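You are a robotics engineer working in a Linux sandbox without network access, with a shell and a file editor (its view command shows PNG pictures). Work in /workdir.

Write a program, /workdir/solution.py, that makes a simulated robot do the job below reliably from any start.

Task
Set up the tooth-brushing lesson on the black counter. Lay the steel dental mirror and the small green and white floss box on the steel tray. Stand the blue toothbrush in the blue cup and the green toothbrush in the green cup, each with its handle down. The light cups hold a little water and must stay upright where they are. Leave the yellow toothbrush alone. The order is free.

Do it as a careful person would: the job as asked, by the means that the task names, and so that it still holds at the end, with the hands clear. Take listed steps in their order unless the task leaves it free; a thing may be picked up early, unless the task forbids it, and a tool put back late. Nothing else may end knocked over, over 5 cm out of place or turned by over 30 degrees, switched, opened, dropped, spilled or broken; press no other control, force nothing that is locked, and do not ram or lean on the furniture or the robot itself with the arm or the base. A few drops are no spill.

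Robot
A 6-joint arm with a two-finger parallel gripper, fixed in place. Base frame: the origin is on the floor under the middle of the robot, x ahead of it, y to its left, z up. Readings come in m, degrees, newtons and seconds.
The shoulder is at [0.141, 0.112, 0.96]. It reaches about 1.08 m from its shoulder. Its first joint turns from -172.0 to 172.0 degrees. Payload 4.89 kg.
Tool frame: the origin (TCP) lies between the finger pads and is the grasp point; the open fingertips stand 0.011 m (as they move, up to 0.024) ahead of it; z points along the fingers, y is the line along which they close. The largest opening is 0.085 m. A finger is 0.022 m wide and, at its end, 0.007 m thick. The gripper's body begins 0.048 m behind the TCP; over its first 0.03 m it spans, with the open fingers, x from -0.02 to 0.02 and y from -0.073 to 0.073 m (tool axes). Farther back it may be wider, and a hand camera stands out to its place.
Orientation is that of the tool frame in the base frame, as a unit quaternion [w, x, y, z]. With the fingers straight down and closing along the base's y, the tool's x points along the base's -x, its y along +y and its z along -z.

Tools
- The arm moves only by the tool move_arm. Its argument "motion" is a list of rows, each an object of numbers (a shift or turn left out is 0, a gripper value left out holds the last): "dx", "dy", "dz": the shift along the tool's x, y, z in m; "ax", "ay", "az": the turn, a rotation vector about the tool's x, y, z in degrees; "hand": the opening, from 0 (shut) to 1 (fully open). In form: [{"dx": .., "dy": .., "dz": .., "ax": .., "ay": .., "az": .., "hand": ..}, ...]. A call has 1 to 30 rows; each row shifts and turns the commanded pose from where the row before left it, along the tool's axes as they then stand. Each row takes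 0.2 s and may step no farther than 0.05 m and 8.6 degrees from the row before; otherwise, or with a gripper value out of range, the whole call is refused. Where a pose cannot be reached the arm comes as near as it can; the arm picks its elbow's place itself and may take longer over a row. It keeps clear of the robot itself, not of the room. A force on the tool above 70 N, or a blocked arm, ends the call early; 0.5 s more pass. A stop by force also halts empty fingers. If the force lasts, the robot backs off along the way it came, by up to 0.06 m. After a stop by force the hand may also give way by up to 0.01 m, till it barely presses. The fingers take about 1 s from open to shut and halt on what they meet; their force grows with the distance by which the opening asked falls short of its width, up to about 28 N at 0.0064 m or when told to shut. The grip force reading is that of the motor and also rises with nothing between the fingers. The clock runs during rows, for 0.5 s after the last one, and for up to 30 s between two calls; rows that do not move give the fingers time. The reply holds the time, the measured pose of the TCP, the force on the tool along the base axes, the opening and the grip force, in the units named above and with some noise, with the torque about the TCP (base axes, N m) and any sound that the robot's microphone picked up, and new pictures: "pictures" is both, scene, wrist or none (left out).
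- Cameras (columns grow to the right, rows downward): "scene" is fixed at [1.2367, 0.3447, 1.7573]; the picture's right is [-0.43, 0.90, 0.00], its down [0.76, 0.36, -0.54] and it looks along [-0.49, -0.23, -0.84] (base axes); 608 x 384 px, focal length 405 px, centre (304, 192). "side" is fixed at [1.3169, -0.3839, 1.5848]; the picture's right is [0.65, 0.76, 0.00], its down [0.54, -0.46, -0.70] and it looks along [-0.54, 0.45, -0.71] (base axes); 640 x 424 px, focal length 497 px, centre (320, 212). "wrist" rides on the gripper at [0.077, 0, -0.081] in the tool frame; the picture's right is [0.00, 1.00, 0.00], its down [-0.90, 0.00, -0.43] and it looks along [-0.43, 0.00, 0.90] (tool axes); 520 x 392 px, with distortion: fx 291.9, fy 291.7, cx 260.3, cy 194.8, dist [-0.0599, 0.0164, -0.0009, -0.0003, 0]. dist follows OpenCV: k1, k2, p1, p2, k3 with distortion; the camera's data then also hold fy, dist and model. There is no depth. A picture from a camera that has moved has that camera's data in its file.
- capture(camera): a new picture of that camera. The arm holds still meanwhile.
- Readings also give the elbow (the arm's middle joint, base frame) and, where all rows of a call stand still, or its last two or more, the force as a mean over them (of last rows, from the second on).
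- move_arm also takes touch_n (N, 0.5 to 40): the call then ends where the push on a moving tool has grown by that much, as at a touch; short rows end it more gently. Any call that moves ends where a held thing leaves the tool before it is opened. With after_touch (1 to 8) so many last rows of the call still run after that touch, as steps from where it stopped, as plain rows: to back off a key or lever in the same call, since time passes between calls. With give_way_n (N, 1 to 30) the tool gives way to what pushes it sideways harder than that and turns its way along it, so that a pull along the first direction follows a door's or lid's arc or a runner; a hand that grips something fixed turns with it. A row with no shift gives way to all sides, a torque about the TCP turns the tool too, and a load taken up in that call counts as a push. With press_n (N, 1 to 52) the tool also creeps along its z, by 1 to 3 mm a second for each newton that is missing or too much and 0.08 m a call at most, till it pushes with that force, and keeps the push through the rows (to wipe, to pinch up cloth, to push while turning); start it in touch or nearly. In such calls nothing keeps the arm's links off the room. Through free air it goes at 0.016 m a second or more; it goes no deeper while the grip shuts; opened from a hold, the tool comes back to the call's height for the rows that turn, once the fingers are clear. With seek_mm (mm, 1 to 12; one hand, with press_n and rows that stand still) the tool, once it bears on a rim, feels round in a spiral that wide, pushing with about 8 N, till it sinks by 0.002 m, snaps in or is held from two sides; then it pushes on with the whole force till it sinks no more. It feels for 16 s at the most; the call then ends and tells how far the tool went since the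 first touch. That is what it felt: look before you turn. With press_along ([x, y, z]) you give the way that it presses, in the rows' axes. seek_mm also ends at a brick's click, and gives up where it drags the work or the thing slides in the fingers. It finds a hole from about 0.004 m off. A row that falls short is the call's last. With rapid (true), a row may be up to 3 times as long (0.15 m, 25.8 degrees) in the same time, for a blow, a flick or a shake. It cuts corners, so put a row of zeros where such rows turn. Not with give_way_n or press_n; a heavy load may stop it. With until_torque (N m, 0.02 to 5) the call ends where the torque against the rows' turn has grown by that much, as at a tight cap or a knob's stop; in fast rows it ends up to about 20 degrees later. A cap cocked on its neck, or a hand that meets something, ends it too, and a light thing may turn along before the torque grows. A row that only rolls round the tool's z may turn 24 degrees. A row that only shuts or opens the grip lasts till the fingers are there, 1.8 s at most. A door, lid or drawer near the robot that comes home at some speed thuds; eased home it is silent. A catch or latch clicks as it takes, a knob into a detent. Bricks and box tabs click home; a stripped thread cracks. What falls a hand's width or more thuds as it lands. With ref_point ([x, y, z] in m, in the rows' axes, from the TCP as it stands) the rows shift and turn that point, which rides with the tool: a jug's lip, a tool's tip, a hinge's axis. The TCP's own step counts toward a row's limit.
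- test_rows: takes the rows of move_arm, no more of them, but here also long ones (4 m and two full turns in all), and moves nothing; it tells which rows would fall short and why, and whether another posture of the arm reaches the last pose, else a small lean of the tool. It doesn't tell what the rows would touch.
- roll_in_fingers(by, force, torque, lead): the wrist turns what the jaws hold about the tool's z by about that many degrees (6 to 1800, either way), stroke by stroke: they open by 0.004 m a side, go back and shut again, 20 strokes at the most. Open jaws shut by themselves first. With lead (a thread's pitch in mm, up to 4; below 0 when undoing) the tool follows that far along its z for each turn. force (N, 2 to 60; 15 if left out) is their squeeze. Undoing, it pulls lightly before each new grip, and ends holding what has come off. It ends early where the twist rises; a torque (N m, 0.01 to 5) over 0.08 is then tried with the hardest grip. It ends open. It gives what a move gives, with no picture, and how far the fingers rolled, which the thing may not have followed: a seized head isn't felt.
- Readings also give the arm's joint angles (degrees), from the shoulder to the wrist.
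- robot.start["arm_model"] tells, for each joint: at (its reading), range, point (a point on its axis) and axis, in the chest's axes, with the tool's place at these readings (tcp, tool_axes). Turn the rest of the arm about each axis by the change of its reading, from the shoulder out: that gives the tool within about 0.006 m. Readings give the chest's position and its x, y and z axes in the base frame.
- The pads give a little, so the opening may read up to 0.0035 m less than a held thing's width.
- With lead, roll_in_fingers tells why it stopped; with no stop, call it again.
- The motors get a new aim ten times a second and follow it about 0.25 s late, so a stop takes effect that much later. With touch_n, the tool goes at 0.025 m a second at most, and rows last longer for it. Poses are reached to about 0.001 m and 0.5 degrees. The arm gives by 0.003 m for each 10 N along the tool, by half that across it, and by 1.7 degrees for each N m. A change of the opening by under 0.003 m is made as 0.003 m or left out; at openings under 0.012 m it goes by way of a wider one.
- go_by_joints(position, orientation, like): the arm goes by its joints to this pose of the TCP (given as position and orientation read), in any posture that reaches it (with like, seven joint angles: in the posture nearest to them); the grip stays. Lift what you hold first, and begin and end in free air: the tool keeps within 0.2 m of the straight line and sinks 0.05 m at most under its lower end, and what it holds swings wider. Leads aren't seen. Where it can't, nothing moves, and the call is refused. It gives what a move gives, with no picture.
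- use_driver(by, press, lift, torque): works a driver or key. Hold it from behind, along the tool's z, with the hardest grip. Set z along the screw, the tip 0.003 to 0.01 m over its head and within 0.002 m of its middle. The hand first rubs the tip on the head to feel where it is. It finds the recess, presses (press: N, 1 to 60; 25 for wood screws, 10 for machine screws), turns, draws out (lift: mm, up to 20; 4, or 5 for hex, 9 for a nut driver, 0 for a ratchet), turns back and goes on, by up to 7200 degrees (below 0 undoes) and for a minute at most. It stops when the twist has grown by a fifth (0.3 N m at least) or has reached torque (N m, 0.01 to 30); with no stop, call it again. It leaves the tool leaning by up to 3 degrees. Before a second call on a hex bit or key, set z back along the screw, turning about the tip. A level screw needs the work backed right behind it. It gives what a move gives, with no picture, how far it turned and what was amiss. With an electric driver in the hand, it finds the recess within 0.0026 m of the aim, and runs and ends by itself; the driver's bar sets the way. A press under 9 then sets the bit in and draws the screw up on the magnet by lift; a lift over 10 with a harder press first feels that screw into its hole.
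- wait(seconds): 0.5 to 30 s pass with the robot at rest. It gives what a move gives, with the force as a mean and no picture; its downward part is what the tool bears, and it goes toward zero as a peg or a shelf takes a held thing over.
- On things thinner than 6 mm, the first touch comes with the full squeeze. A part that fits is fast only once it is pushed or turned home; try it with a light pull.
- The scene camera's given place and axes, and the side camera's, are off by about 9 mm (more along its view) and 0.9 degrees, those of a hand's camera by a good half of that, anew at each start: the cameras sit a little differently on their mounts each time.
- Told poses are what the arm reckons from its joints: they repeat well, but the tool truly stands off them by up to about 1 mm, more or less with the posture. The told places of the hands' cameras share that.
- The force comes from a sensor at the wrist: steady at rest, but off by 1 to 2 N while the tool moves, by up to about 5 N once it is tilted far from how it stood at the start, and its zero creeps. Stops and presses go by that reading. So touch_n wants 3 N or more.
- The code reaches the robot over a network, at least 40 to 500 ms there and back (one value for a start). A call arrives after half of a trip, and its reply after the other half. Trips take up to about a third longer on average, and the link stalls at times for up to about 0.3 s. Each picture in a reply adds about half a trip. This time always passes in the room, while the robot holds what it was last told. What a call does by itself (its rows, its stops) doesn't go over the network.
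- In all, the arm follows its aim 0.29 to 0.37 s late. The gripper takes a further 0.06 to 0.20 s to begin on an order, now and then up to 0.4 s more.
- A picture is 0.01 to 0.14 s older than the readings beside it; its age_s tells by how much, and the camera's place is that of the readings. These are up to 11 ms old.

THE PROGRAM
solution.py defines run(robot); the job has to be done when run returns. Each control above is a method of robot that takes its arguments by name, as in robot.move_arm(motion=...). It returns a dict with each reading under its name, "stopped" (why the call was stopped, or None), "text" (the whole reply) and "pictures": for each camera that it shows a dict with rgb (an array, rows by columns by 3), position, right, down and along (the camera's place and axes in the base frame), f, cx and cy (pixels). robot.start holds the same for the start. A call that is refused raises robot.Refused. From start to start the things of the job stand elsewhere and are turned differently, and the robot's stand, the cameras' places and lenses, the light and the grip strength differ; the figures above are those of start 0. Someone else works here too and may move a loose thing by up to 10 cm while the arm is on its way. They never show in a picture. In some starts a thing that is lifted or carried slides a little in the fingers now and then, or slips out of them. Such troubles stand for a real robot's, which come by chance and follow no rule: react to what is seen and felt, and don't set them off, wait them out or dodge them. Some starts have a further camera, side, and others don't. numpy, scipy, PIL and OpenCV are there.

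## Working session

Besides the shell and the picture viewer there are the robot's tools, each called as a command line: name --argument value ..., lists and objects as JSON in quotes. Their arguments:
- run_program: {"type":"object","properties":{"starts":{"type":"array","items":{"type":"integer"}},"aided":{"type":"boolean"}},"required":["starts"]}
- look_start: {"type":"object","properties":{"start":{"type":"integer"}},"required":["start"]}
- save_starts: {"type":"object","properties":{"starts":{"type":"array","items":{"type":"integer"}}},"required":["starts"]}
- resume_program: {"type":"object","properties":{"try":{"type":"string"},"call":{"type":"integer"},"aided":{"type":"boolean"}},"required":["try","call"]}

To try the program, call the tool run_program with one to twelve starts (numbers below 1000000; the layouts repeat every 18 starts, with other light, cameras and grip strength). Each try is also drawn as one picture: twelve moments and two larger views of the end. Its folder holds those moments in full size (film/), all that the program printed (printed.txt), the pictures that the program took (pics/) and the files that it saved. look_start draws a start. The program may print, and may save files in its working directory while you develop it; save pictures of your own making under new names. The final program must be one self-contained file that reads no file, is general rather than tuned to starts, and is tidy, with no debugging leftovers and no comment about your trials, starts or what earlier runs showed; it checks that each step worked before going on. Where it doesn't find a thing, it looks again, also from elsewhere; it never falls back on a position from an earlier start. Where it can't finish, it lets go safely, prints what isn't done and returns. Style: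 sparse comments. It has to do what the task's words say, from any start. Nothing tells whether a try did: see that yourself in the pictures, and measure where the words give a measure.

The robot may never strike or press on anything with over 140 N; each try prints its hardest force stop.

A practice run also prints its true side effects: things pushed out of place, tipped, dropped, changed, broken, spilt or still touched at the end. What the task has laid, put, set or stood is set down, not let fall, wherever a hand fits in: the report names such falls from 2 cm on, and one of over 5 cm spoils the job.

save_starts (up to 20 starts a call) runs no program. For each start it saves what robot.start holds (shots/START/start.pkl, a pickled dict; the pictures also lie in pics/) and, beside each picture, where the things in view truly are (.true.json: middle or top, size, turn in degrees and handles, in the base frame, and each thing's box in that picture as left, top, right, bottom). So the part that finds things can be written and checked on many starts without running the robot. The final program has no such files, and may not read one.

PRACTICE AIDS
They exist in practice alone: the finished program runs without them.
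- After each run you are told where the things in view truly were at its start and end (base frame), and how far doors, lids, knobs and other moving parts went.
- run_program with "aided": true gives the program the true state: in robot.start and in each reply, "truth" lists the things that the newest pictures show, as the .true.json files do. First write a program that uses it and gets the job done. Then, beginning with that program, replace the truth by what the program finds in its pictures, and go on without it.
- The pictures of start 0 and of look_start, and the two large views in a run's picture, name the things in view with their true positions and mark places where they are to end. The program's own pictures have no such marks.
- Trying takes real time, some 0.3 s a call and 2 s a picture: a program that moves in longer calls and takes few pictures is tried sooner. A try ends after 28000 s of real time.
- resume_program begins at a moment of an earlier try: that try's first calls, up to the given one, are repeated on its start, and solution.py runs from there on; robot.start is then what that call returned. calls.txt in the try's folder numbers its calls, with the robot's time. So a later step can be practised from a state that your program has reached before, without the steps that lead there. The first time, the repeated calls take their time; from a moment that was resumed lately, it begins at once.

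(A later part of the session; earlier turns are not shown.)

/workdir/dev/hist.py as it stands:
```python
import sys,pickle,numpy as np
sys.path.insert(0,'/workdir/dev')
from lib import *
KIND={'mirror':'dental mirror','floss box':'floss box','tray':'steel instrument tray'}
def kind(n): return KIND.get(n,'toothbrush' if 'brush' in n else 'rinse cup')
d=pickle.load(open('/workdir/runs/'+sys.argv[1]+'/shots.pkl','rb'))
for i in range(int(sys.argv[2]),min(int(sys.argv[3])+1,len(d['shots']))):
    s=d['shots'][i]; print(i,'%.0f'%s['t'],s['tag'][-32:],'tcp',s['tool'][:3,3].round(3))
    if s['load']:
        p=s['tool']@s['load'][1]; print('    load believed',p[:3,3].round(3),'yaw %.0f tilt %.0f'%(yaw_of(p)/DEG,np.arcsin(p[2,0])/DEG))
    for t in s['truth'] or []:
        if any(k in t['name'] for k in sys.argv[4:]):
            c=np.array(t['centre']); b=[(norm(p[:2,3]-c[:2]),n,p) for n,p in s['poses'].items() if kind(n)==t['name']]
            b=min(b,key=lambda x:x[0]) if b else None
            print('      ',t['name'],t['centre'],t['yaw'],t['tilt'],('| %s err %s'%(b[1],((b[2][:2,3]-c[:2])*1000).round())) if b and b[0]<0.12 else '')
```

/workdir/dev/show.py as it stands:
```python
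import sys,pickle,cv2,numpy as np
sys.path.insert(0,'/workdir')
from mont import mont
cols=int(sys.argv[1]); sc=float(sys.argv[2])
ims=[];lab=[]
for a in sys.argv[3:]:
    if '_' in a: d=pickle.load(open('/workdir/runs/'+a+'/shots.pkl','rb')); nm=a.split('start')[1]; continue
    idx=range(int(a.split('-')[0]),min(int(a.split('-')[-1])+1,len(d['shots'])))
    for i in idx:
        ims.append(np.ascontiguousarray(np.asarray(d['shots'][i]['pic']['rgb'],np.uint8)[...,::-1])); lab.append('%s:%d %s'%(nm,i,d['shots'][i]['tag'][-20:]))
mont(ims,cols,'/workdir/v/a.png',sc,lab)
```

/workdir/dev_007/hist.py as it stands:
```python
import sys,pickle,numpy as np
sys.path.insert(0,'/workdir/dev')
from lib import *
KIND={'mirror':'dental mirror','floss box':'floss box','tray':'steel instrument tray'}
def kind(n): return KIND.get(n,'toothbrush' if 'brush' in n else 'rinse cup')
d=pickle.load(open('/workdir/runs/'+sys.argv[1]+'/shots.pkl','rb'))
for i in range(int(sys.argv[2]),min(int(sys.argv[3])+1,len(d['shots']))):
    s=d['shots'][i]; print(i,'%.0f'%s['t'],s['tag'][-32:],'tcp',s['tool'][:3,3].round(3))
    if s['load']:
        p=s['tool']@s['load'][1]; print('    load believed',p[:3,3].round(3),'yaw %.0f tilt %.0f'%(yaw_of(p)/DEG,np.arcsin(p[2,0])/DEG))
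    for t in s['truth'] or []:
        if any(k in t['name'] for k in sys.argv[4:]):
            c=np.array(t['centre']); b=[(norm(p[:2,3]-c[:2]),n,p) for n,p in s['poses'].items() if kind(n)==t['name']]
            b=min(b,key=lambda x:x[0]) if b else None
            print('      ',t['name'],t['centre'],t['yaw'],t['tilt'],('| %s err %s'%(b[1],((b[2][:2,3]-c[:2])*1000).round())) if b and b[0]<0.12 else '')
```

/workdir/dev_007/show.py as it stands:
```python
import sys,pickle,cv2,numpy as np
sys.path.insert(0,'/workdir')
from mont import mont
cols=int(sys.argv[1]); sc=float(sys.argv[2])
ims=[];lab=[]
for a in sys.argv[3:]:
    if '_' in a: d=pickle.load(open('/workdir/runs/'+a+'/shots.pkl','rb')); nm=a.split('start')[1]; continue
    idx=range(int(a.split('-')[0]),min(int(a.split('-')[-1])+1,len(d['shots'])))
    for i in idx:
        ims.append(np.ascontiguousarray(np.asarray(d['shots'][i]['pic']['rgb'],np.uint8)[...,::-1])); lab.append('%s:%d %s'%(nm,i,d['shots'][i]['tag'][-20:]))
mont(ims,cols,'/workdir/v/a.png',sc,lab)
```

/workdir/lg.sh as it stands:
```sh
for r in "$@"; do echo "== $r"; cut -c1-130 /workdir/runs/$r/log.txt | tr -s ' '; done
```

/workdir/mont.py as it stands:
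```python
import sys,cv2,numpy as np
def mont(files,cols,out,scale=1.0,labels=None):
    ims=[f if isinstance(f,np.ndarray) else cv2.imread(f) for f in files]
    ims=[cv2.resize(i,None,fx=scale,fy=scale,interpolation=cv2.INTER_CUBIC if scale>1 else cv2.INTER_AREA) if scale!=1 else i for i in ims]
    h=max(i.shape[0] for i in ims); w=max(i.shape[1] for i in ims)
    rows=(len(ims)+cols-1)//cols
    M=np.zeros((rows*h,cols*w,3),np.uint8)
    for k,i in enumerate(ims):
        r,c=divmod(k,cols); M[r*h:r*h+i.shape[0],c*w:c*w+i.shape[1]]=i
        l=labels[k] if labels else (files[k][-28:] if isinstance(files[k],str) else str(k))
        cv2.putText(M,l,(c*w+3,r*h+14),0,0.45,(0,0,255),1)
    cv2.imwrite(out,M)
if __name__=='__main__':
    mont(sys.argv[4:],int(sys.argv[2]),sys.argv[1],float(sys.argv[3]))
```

```bash
cd /workdir; cat dev/synth.txt; sh lg.sh 019_start21 | grep -v "touch" | cut -c1-150 | sed -n 2,48p
```

```text
(86, ['blue brush'], {'there is no room to grasp the blue brush': 5}, 0, np.float64(0.009), 'hover', 3, 6)
(135, ['green brush'], {'there is no free way': 15}, 10, np.float64(0.022), 'hover', 10, 20)
(220, ['green brush'], {'there is no room to grasp the green brush': 5}, 0, np.float64(0.026), 'stand_in_cup', 10, 7)
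(240, ['green brush'], {'there is no room to grasp the green brush': 5}, 0, np.float64(0.026), 'lay_on_tray', 10, 8)
(275, ['green brush'], {'there is no free way': 15}, 15, np.float64(0.026), 'stand_in_cup', 7, 21)
(342, ['blue brush'], {'there is no room to grasp the blue brush': 5}, 0, np.float64(0.026), 'stand_in_cup', 8, 5)
320 failed 6 asides 32 time 8.496875
 26.2 pick mirror H [0. 0.] 0.028 True
 46.9 c25 take:mirror z 0.8049 open 0.0087 42.0 Fz 0.1 
 50.1 DROP mirror lay_on_tray:mirror 27 [0.845 0.027 0.825] tilt 0
 53.7 c30 lay_on_tray:mirror z 0.8465 open 0.0 34.0 Fz 0.0 
 53.7 TROUBLE /deliver:mirror/lay_on_tray:mirror the mirror slipped out of the fingers
 63.2 p12 verify:mirror False {'mirror'}
 65.8 pick mirror H [0. 0.] 0.028 True
 80.1 c47 take:mirror z 0.8049 open 0.0087 42.3 Fz 0.5 
 89.8 p16 stays:tray NOT THERE {'tray'}
104.3 p19 verify:mirror True 
104.3 pick floss box h [ 0. -8.] 0.065 True
106.5 c62 reach_for:floss box z 0.9985 open 0.065 0.0652 0.1 Fz -0.2 
117.8 c70 take:floss box z 0.806 open 0.0448 0.0473 13.1 Fz 1.1 
126.4 DROP floss box lay_on_tray:floss box 71 [ 0.939 -0.036 0.891] tilt 0
127.7 c73 lay_on_tray:floss box z 0.9086 open 0.0613 0.0616 0.1 Fz -0.1 
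130.2 c75 lay_on_tray:floss box z 0.9086 open 0.0433 0.0437 0.0 Fz -0.3 
130.2 TROUBLE /deliver:floss box/lay_on_tray:floss box the floss box slipped out of the fingers
140.7 p24 verify:floss box False {'floss box'}
143.1 pick floss box h [ 0. -8.] 0.065 True
144.7 c84 reach_for:floss box z 1.0124 open 0.065 0.0655 0.2 Fz 0.7 
155.9 c92 take:floss box z 0.8088 open 0.0448 0.0476 11.0 Fz 0.5 
165.0 c98 let_go z 0.8088 open 0.061 0.0616 0.2 Fz 0.6 
169.2 p29 verify:floss box True 
169.2 pick green brush h [-16. -0.] 0.032 True
182.7 c110 take:green brush z 0.8066 open 0.012 41.6 Fz 0.0 
188.7 DROP green brush face_cup:green cup 68 [ 0.669 -0.274 0.917] tilt 72
192.8 c115 face_cup:green cup z 0.9476 open 0.0 34.2 Fz 1.4 
192.8 TROUBLE /deliver:green brush/stand_in_cup:green brush/face_cup:green cup the green brush slipped out of the fingers
203.7 p34 verify:green brush False {'green brush'}
206.3 pick green brush H [-32. -7.] 0.032 True
219.7 c132 take:green brush z 0.8089 open 0.0092 41.6 Fz -0.1 
225.9 p38 check_brush SLID
228.8 p39 check_brush SLID
243.0 p42 verify:green brush True {'tray'}
243.0 pick blue brush H [-16. 0.] 0.032 True
257.9 c154 take:blue brush z 0.8066 open 0.012 41.9 Fz -0.1 
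263.0 DROP blue brush face_cup:blue cup 39 [0.754 0.172 0.978] tilt 37
264.1 c157 face_cup:blue cup z 1.0084 open 0.026 0.026 0.1 Fz 0.7 thud
266.6 c159 face_cup:blue cup z 1.0084 open 0.0 33.9 Fz 0.4 
266.6 TROUBLE /deliver:blue brush/stand_in_cup:blue brush/face_cup:blue cup the blue brush slipped out of the fingers
277.6 p47 verify:blue brush False {'blue brush'}
280.5 pick blue brush H [-8. 7.] 0.032 True
297.8 c176 take:blue brush z 0.8095 open 0.0087 42.1 Fz 1.0 
302.9 p51 check_brush SLID
322.1 p55 verify:blue brush True 
332.5 p58 verify:mirror False {'mirror'}
334.9 p59 verify:floss box True 
```

```bash
cd /workdir && sh lg.sh 019_start21 | cut -c1-170 | sed -n '/verify:blue brush True/,$p' | head -16; python3 dev/hist.py 019_start21 55 66 tray mirror | cut -c1-100; python3 dev/show.py 4 0.55 019_start21 16-19 42 56-62
```

```text
322.1 p55 verify:blue brush True 
332.5 p58 verify:mirror False {'mirror'}
334.9 p59 verify:floss box True 
337.4 p60 verify:green brush True 
344.0 p62 verify:blue brush True 
344.0 pick mirror h [ 0. -0.] 0.028 True
353.8 c208 reach_for:mirror z 0.8077 open 0.028 0.1 Fz 0.8 row 7: touch as was asked; the comma 
356.8 c211 take:mirror z 0.8091 open 0.0095 41.8 Fz 2.2 
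361.0 c213 SHORT iver:mirror/lay_on_tray:mirror ['stopped in row 8: the force on the tool passed its limit at 74 N (the readings
362.6 TROUBLE /deliver:mirror/lay_on_tray:mirror the arm was held up on its way
368.1 c216 put_aside z 0.9015 open 0.0028 37.5 Fz -1.9 thud, thud
368.1 TROUBLE /free_hand/put_aside the arm was held up on its way
373.5 c219 put_aside z 0.8181 open 0.0045 38.5 Fz 1.9 row 9: touch as was asked; the comma 
377.6 pick mirror h [ 0. -0.] 0.028 True
380.6 p65 stays:mirror NOT THERE 
380.6 pick mirror h [-24. -0.] 0.028 True
55 322 ver:blue brush/verify:blue brush tcp [0.693 0.129 1.141]
       dental mirror [0.914, -0.031, 0.788] -94.0 0 
       steel instrument tray [0.944, -0.027, 0.789] -94.0 0 | tray err [-0. -2.]
56 325 /verify:mirror tcp [ 0.919 -0.026  0.999]
       dental mirror [0.914, -0.031, 0.788] -94.0 0 
       steel instrument tray [0.944, -0.027, 0.789] -94.0 0 | tray err [-2. -1.]
57 329 /verify:mirror tcp [0.892 0.027 1.133]
       dental mirror [0.914, -0.031, 0.788] -94.0 0 
       steel instrument tray [0.944, -0.027, 0.789] -94.0 0 | tray err [-0. -1.]
58 332 /verify:mirror tcp [ 0.856 -0.025  1.191]
       dental mirror [0.914, -0.031, 0.788] -94.0 0 
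       steel instrument tray [0.944, -0.027, 0.789] -94.0 0 | tray err [-1. -1.]
59 335 /verify:floss box tcp [ 0.921 -0.027  0.999]
       dental mirror [0.914, -0.031, 0.788] -94.0 0 | mirror err [58.  1.]
       steel instrument tray [0.944, -0.027, 0.789] -94.0 0 | tray err [-0. -1.]
60 337 /verify:green brush tcp [ 0.766 -0.138  1.   ]
       dental mirror [0.914, -0.031, 0.788] -94.0 0 | mirror err [-42.  18.]
       steel instrument tray [0.944, -0.027, 0.789] -94.0 0 | tray err [-0. -1.]
61 340 /verify:blue brush tcp [0.693 0.129 1.   ]
       dental mirror [0.914, -0.031, 0.788] -94.0 0 | mirror err [-42.  18.]
       steel instrument tray [0.944, -0.027, 0.789] -94.0 0 | tray err [-0. -1.]
62 344 /verify:blue brush tcp [0.695 0.129 1.14 ]
       dental mirror [0.914, -0.031, 0.788] -94.0 0 | mirror err [-34.  10.]
       steel instrument tray [0.944, -0.027, 0.789] -94.0 0 | tray err [-0. -1.]
63 348 or/reach_for:mirror/stays:mirror tcp [ 0.874 -0.03   0.878]
       dental mirror [0.914, -0.031, 0.788] -94.0 0 | mirror err [-34.  10.]
       steel instrument tray [0.944, -0.027, 0.789] -94.0 0 | tray err [-0. -1.]
64 355 or/reach_for:mirror/stays:mirror tcp [ 0.874 -0.026  0.809]
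       dental mirror [0.914, -0.031, 0.788] -94.0 0 | mirror err [-34.  14.]
       steel instrument tray [0.944, -0.027, 0.789] -94.0 0 | tray err [-0. -1.]
65 381 or/reach_for:mirror/stays:mirror tcp [0.722 0.006 0.873]
       dental mirror [0.712, -0.081, 0.788] 175.0 0 | mirror err [-20.  88.]
       steel instrument tray [0.673, -0.064, 0.789] 180.0 0 
66 383 or/reach_for:mirror/stays:mirror tcp [ 0.659 -0.081  0.87 ]
       dental mirror [0.712, -0.081, 0.788] 175.0 0 | mirror err [ 5. -5.]
       steel instrument tray [0.673, -0.064, 0.789] 180.0 0 
```

View /workdir/v/a.png

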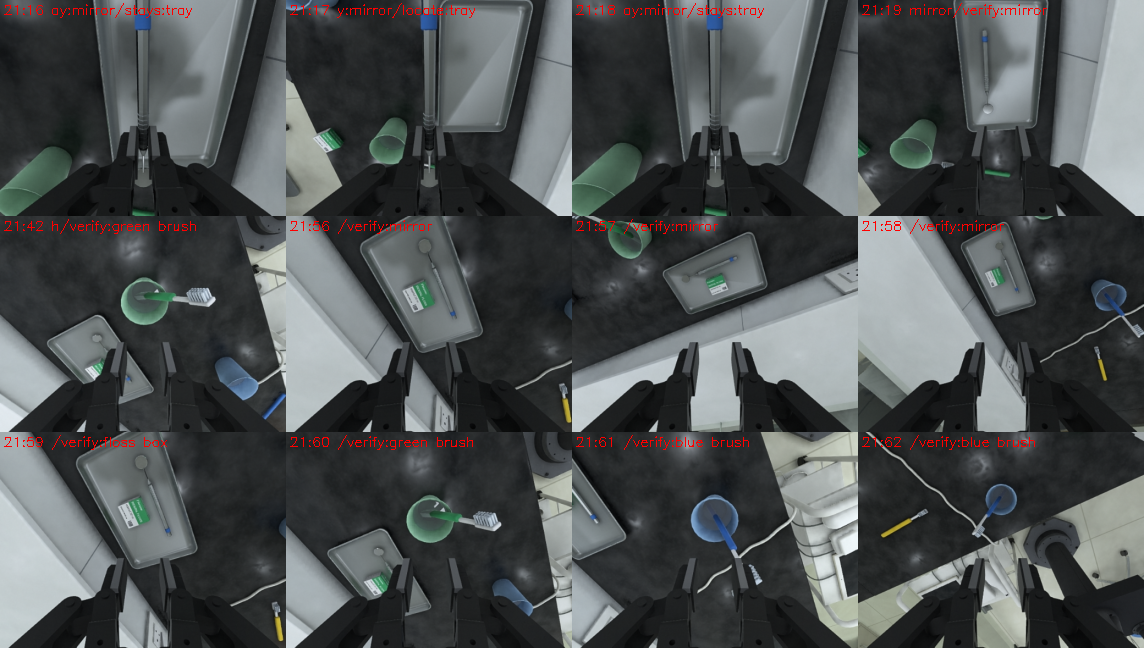

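```bash
cd /workdir; wc -l dev/p*.py; cat dev/p1_core.py dev/p2_view.py
```

```text
  200 dev/p1_core.py
  128 dev/p2_view.py
  179 dev/p3_shapes.py
  251 dev/p4_scene.py
  235 dev/p5_plan.py
  317 dev/p6_job.py
 1310 total
"""Sets up the tooth-brushing lesson: mirror and floss box on the tray, each brush in its cup."""
from itertools import cycle, product

import cv2
import numpy as np
from scipy.interpolate import interp1d
from scipy.optimize import least_squares
from scipy.spatial import cKDTree
from scipy.spatial.transform import Rotation

DEG = np.pi / 180
UP = np.array([0.0, 0.0, 1.0])
TOP = 0.78
FULL_OPENING = 0.085
GOALS = {"mirror": "tray", "floss box": "tray", "green brush": "green cup", "blue brush": "blue cup"}


class Trouble(Exception):
    """A step did not work."""


# ---------------------------------------------------------------- geometry

def vec(*parts):
    return np.stack(np.broadcast_arrays(*[np.asarray(p, float) for p in parts]), -1)


def dot(a, b):
    return (a * b).sum(-1)


def norm(a):
    return np.linalg.norm(a, axis=-1)


def unit(a):
    return a / np.maximum(norm(a), 1e-9)[..., None]


def heading(angle):
    return vec(np.cos(angle), np.sin(angle), 0)


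def grid(*axes):
    return np.array(list(product(*axes)), float)


def frame(axes=np.eye(3), origin=(0, 0, 0)):
    origin = np.asarray(origin, float)
    out = np.zeros(np.broadcast_shapes(axes.shape[:-2], origin.shape[:-1]) + (4, 4))
    out[..., :3, :3], out[..., :3, 3], out[..., 3, 3] = axes, origin, 1
    return out


def shift(x=0, y=0, z=0):
    return frame(origin=vec(x, y, z))


def turn(x=0, y=0, z=0):
    v = vec(x, y, z)
    return frame(Rotation.from_rotvec(v.reshape(-1, 3)).as_matrix().reshape(v.shape + (3,)))


def turn_of(pose):
    return Rotation.from_matrix(pose[..., :3, :3]).as_rotvec()


def inv(pose):
    axes = np.swapaxes(pose[..., :3, :3], -1, -2)
    return frame(axes, -(axes @ pose[..., :3, 3:])[..., 0])


def apply(pose, points):
    return points @ np.swapaxes(pose[..., :3, :3], -1, -2) + pose[..., None, :3, 3]


def lying(x, y, yaw, z=TOP):
    return shift(x, y, z) @ turn(z=yaw)


def yaw_of(pose):
    return np.arctan2(pose[..., 1, 0], pose[..., 0, 0])


def above(poses, height):
    return shift(z=height) @ poses


def moved_by(a, b, lever=0.08):
    change = inv(a) @ b
    return norm(change[..., :3, 3]) + lever * norm(turn_of(change))


def between(a, b, t):
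    t = np.asarray(t)[:, None]
    axes = turn(*(t * turn_of(b @ inv(a))).T)[:, :3, :3] @ a[:3, :3]
    return frame(axes, a[:3, 3] + t * (b[:3, 3] - a[:3, 3]))


FINGERS_DOWN = turn(x=np.pi)


# ---------------------------------------------------------------- the arm

def tip_reach(opening):
    """How far the fingertips stand ahead of the TCP: they swing on an arc."""
    return np.sqrt(0.055 ** 2 - (opening / 2 - 0.0065) ** 2) - 0.0307


class Kinematics:
    UPPER, FORE, SIDE, WRIST, TOOL = 0.425, 0.392, 0.134, 0.1, 0.2422
    LOW = np.array([-160, -85, 9, 25, 24, -171]) * DEG
    HIGH = np.array([160, 105, 150, 220, 140, 171]) * DEG  # bent farther, the hand meets the forearm

    def __init__(self, start):
        self.base = np.add(start["chest position"], start["arm_model"]["point"][0])

    def joints(self, pose):
        """Elbow-up joint angles; a pose beyond reach gets a straight elbow."""
        x, z = pose[..., :3, 0], pose[..., :3, 2]
        wrist = pose[..., :3, 3] - self.TOOL * z - self.base
        q1 = np.arctan2(wrist[..., 1], wrist[..., 0]) - np.arcsin(np.minimum(1, self.SIDE / norm(wrist[..., :2])))
        out, left = heading(q1), heading(q1 + np.pi / 2)
        link = unit(np.cross(left, z))
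        end = wrist + self.WRIST * link
        a, h = dot(end, out), end[..., 2]
        q3 = np.arccos(np.clip((a * a + h * h - self.UPPER ** 2 - self.FORE ** 2) / (2 * self.UPPER * self.FORE), -1, 1))
        q2 = np.arctan2(a, h) - np.arctan2(self.FORE * np.sin(q3), self.UPPER + self.FORE * np.cos(q3))
        q4 = q2 + q3 + np.arctan2(-link[..., 2], -dot(link, out))
        q5 = np.arccos(np.clip(dot(z, left), -1, 1))
        return vec(q1, q2, q3, q4, q5, np.arctan2(dot(np.cross(link, x), z), dot(link, x)))

    def chain(self, q):
        """The tool's pose, and the elbow, the forearm's end and the two wrist housings."""
        q1, q2, q3, q4, q5, q6 = np.moveaxis(q[..., None], -2, 0)
        out, left = heading(q1[..., 0]), heading(q1[..., 0] + np.pi / 2)
        elbow = self.base + self.UPPER * (np.sin(q2) * out + np.cos(q2) * UP)
        end = elbow + self.FORE * (np.sin(q2 + q3) * out + np.cos(q2 + q3) * UP)
        link = -np.cos(q2 + q3 - q4) * out + np.sin(q2 + q3 - q4) * UP
        wrist = end + self.SIDE * left - self.WRIST * link
        z = np.cos(q5) * left + np.sin(q5) * np.cross(link, left)
        x = np.cos(q6) * link + np.sin(q6) * np.cross(z, link)
        tool = frame(np.stack([x, np.cross(z, x), z], -1), wrist + self.TOOL * z)
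        return tool, np.stack([elbow, end, end + self.SIDE * left, wrist], -2)

    def room(self, q):
        """Angle left to the nearest joint limit; below zero where the pose is out of reach."""
        return np.minimum(q - self.LOW, self.HIGH - q).min(-1)


class Arm:
    def __init__(self, robot):
        self.robot = robot
        self.kin = Kinematics(robot.start)
        self._read(robot.start)
        self.aim = self.pose

    def _read(self, reply):
        w, x, y, z = reply["orientation"]
        self.pose = frame(Rotation.from_quat([x, y, z, w]).as_matrix(), reply["position"])
        self.opening, self.squeeze = reply["opening"], reply["finger_force"]
        self.stopped = reply["stopped"]

    def follow(self, poses, pace=1.0, **options):
        """Moves through densely spaced poses; returns False if the robot ended the move early."""
        poses = np.concatenate([[self.aim], poses])
        steps = inv(poses[:-1]) @ poses[1:]
        cost = np.maximum(norm(steps[:, :3, 3]) / 0.045, norm(turn_of(steps)) / (8 * DEG)) / pace
        along = np.concatenate([[0], np.cumsum(cost + 1e-9)])
        count = int(np.ceil(along[-1])) + 2
        speeds = np.minimum(np.minimum(np.arange(count) + 1, count - np.arange(count)), 2.5)
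        marks = np.interp(np.cumsum(speeds) / speeds.sum() * along[-1], along, np.arange(len(poses)))
        index = np.minimum(marks.astype(int), len(poses) - 2)
        goals = np.array([between(poses[i], poses[i + 1], [m - i])[0] for i, m in zip(index, marks)])
        for part in np.array_split(goals, -(-count // 30)):
            steps = inv(np.concatenate([[self.aim], part[:-1]])) @ part
            rows = np.hstack([steps[:, :3, 3], turn_of(steps) / DEG]).tolist()
            self._read(self.robot.move_arm(
                motion=[dict(zip(("dx", "dy", "dz", "ax", "ay", "az"), row)) for row in rows], **options))
            miss = inv(part[-1]) @ self.pose
            if self.stopped or norm(miss[:3, 3]) > 0.005 or norm(turn_of(miss)) > 2 * DEG:
                self.aim = self.pose
                return False
            self.aim = between(part[-1], self.pose, [0.3])[0]
        return True

    @property
    def holding(self):
        return self.squeeze > 3 and self.opening > 0.002

    def set_opening(self, opening):
        self._read(self.robot.move_arm(motion=[{"hand": float(np.clip(opening / FULL_OPENING, 0, 1))}]))

    def pinch(self, width):
        """Closes only a little past the width, for a grip that a thin box can bear."""
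        for short in (0.0032, 0.0044, 0.0056):
            self.set_opening(width - short)
            if self.squeeze > 6:
                return
            self.set_opening(width + 0.004)


# ---------------------------------------------------------------- pictures

PALE, GREY, GREEN, BLUE, YELLOW, SPECKS = range(6)


class View:
    """A picture with its camera. Views of one camera share `mount`, the error of its told pose."""

    def __init__(self, picture, mount, tool=None, opening=None):
        axes = np.column_stack([picture[k] for k in ("right", "down", "along")])
        self.told = frame(Rotation.from_matrix(axes).as_matrix(), picture["position"])
        self.mount, self.tool = mount, tool
        self.focal = np.array([picture["f"], picture.get("fy", picture["f"])])
        self.centre = np.array([picture["cx"], picture["cy"]])
        self.lens = picture.get("dist", np.zeros(5))
        self.rgb = cv2.GaussianBlur(np.asarray(picture["rgb"], np.float32), (0, 0), 0.6)
        self.open = np.ones(self.rgb.shape[:2], np.float32)
        self.features = self._features()
        self.recalibrate()
        if tool is not None:
            self._hide_fingers(opening)

    def recalibrate(self):
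        self.camera = self.told @ shift(*self.mount[:3]) @ turn(*self.mount[3:])
        self.eye = self.camera[:3, 3]

    def _features(self):
        """Maps in which a step of about one is a clear contrast."""
        cast = np.median(((self.rgb + 1) / (self.rgb.mean(2, keepdims=True) + 1)).reshape(-1, 3), 0)
        r, g, b = cv2.split((self.rgb / cast).astype(np.float32))
        pale = 4 * np.log(np.minimum(np.minimum(r, g), b) + 12)
        size = int(0.016 * self.focal[0] / max(self.told[2, 3] - TOP, 0.1)) | 1
        specks = cv2.morphologyEx(pale, cv2.MORPH_TOPHAT, cv2.getStructuringElement(cv2.MORPH_ELLIPSE, (size, size)))
        colours = (g - np.maximum(r, b)) / 20, (b - np.maximum(r, g)) / 20, (np.minimum(r, g) - b) / 40
        return [pale, pale, *(np.maximum(colour, 0) for colour in colours), specks]

    def pixels(self, points):
        p = (points - self.eye) @ self.camera[:3, :3]
        ray = p[..., :2] / np.maximum(p[..., 2:], 1e-3)
        x, y = np.clip(ray[..., 0], -1.1, 1.1), np.clip(ray[..., 1], -0.9, 0.9)
        k1, k2, p1, p2, _ = self.lens
        r2 = x * x + y * y
        k = r2 * (k1 + k2 * r2) + 2 * (p1 * y + p2 * x)
        return (ray + vec(x * k + p2 * r2, y * k + p1 * r2)) * self.focal + self.centre

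    def sample(self, points, *images):
        uv = self.pixels(points).astype(np.float32)
        count = uv[..., 0].size
        padded = np.resize(uv, (-(-count // 256), 256, 2))
        return [cv2.remap(m, padded, None, cv2.INTER_LINEAR).ravel()[:count].reshape(uv.shape[:-1]) for m in images]

    def hide(self, mask, corners):
        """Blanks out a convex body, as far as it lies before the camera."""
        depth = ((corners - self.eye) @ self.camera[:3, 2] - 0.02)[:, None]
        front = depth[:, 0] > 0
        if front.any():
            part = depth[front, None] / (depth[front, None] - depth[~front])
            cuts = corners[front, None] * (1 - part) + corners[~front] * part
            points = self.pixels(np.vstack([corners[front], cuts.reshape(-1, 3)]))
            cv2.fillConvexPoly(mask, cv2.convexHull(points.astype(np.int32)), 0)

    def _hide_fingers(self, opening):
        tip, gap = tip_reach(opening), opening / 2
        pad = grid((-0.013, 0.013), (gap - 0.002, gap + 0.013), (tip + 0.002, tip - 0.04))
        links = np.vstack([grid((-0.016, 0.016), (gap - 0.002, gap + 0.032), (tip - 0.036, tip - 0.05)),
                           grid((-0.021, 0.021), (0.02, 0.074), (-0.06,))])
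        for part, side in product((pad, links), (1, -1)):
            self.hide(self.open, apply(self.tool, part * (1, side, 1)))


class Counter:
    """The black strip of the counter. Its frame has x from the front edge to the ledge, y along the edge."""

    def __init__(self, views):
        cells = vec(*np.meshgrid(np.arange(-0.2, 1.3, 0.01), np.arange(-1.2, 1.2, 0.01)), TOP).reshape(-1, 3)
        cells = cells[norm(cells[:, :2]) < 1.25]
        dark, seen = self._darkness(views, cells)
        best = -np.inf
        for angle in np.arange(-80, 80.1, 1.0) * DEG:
            profile = self._profile(cells, dark, seen, angle, 0.01)
            for i in range(35, 85):
                score = profile[i:i + 5].mean() - profile[i - 5:i].mean() + profile[i:i + 35].mean()
                if score > best:
                    best, self.angle, self.front = score, angle, i * 0.01
        self.depth = 0.5
        if best < 0.9:
            raise Trouble("the black counter is not in view")

    @property
    def pose(self):
        return lying(*(self.front * heading(self.angle)[:2]), self.angle)

    def point(self, across, along, height=0.0):
        return vec(across, along, height) @ self.pose[:3, :3].T + self.pose[:3, 3]

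    def local(self, points):
        return (points - self.pose[:3, 3]) @ self.pose[:3, :3]

    def refine(self, views):
        cells = self.point(*np.meshgrid(np.arange(-0.1, 0.7, 0.002), np.arange(-0.6, 0.6, 0.01))).reshape(-1, 3)
        dark, seen = self._darkness(views, cells)
        best, near = -np.inf, int(self.front / 0.002)
        for angle in self.angle + np.arange(-3, 3.1, 0.2) * DEG:
            profile = self._profile(cells, dark, seen, angle, 0.002)
            step = np.convolve(profile, [1] * 8 + [-1] * 8, "same")
            front = near - 25 + np.argmax(step[near - 25:near + 25])
            back = front + 200 + np.argmin(step[front + 200:front + 290])
            if step[front] - step[back] > best:
                best, found = step[front] - step[back], (angle, front * 0.002, (back - front) * 0.002)
        self.angle, self.front, self.depth = found

    @staticmethod
    def _darkness(views, cells):
        dark, seen = 0, 0
        for view in views:
            grey = view.rgb.mean(2)
            value, inside = view.sample(cells, grey, view.open)
            dark = dark + inside * np.clip(2.5 - 4 * value / np.percentile(grey, 97), 0, 1)
            seen = seen + inside
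        return dark, seen

    @staticmethod
    def _profile(cells, dark, seen, angle, size):
        bins = np.clip((cells @ heading(angle) / size).astype(int), 0, int(1.6 / size))
        count = int(1.6 / size) + 1
        return (np.bincount(bins, dark, count) + 2.5) / (np.bincount(bins, seen, count) + 5)
```

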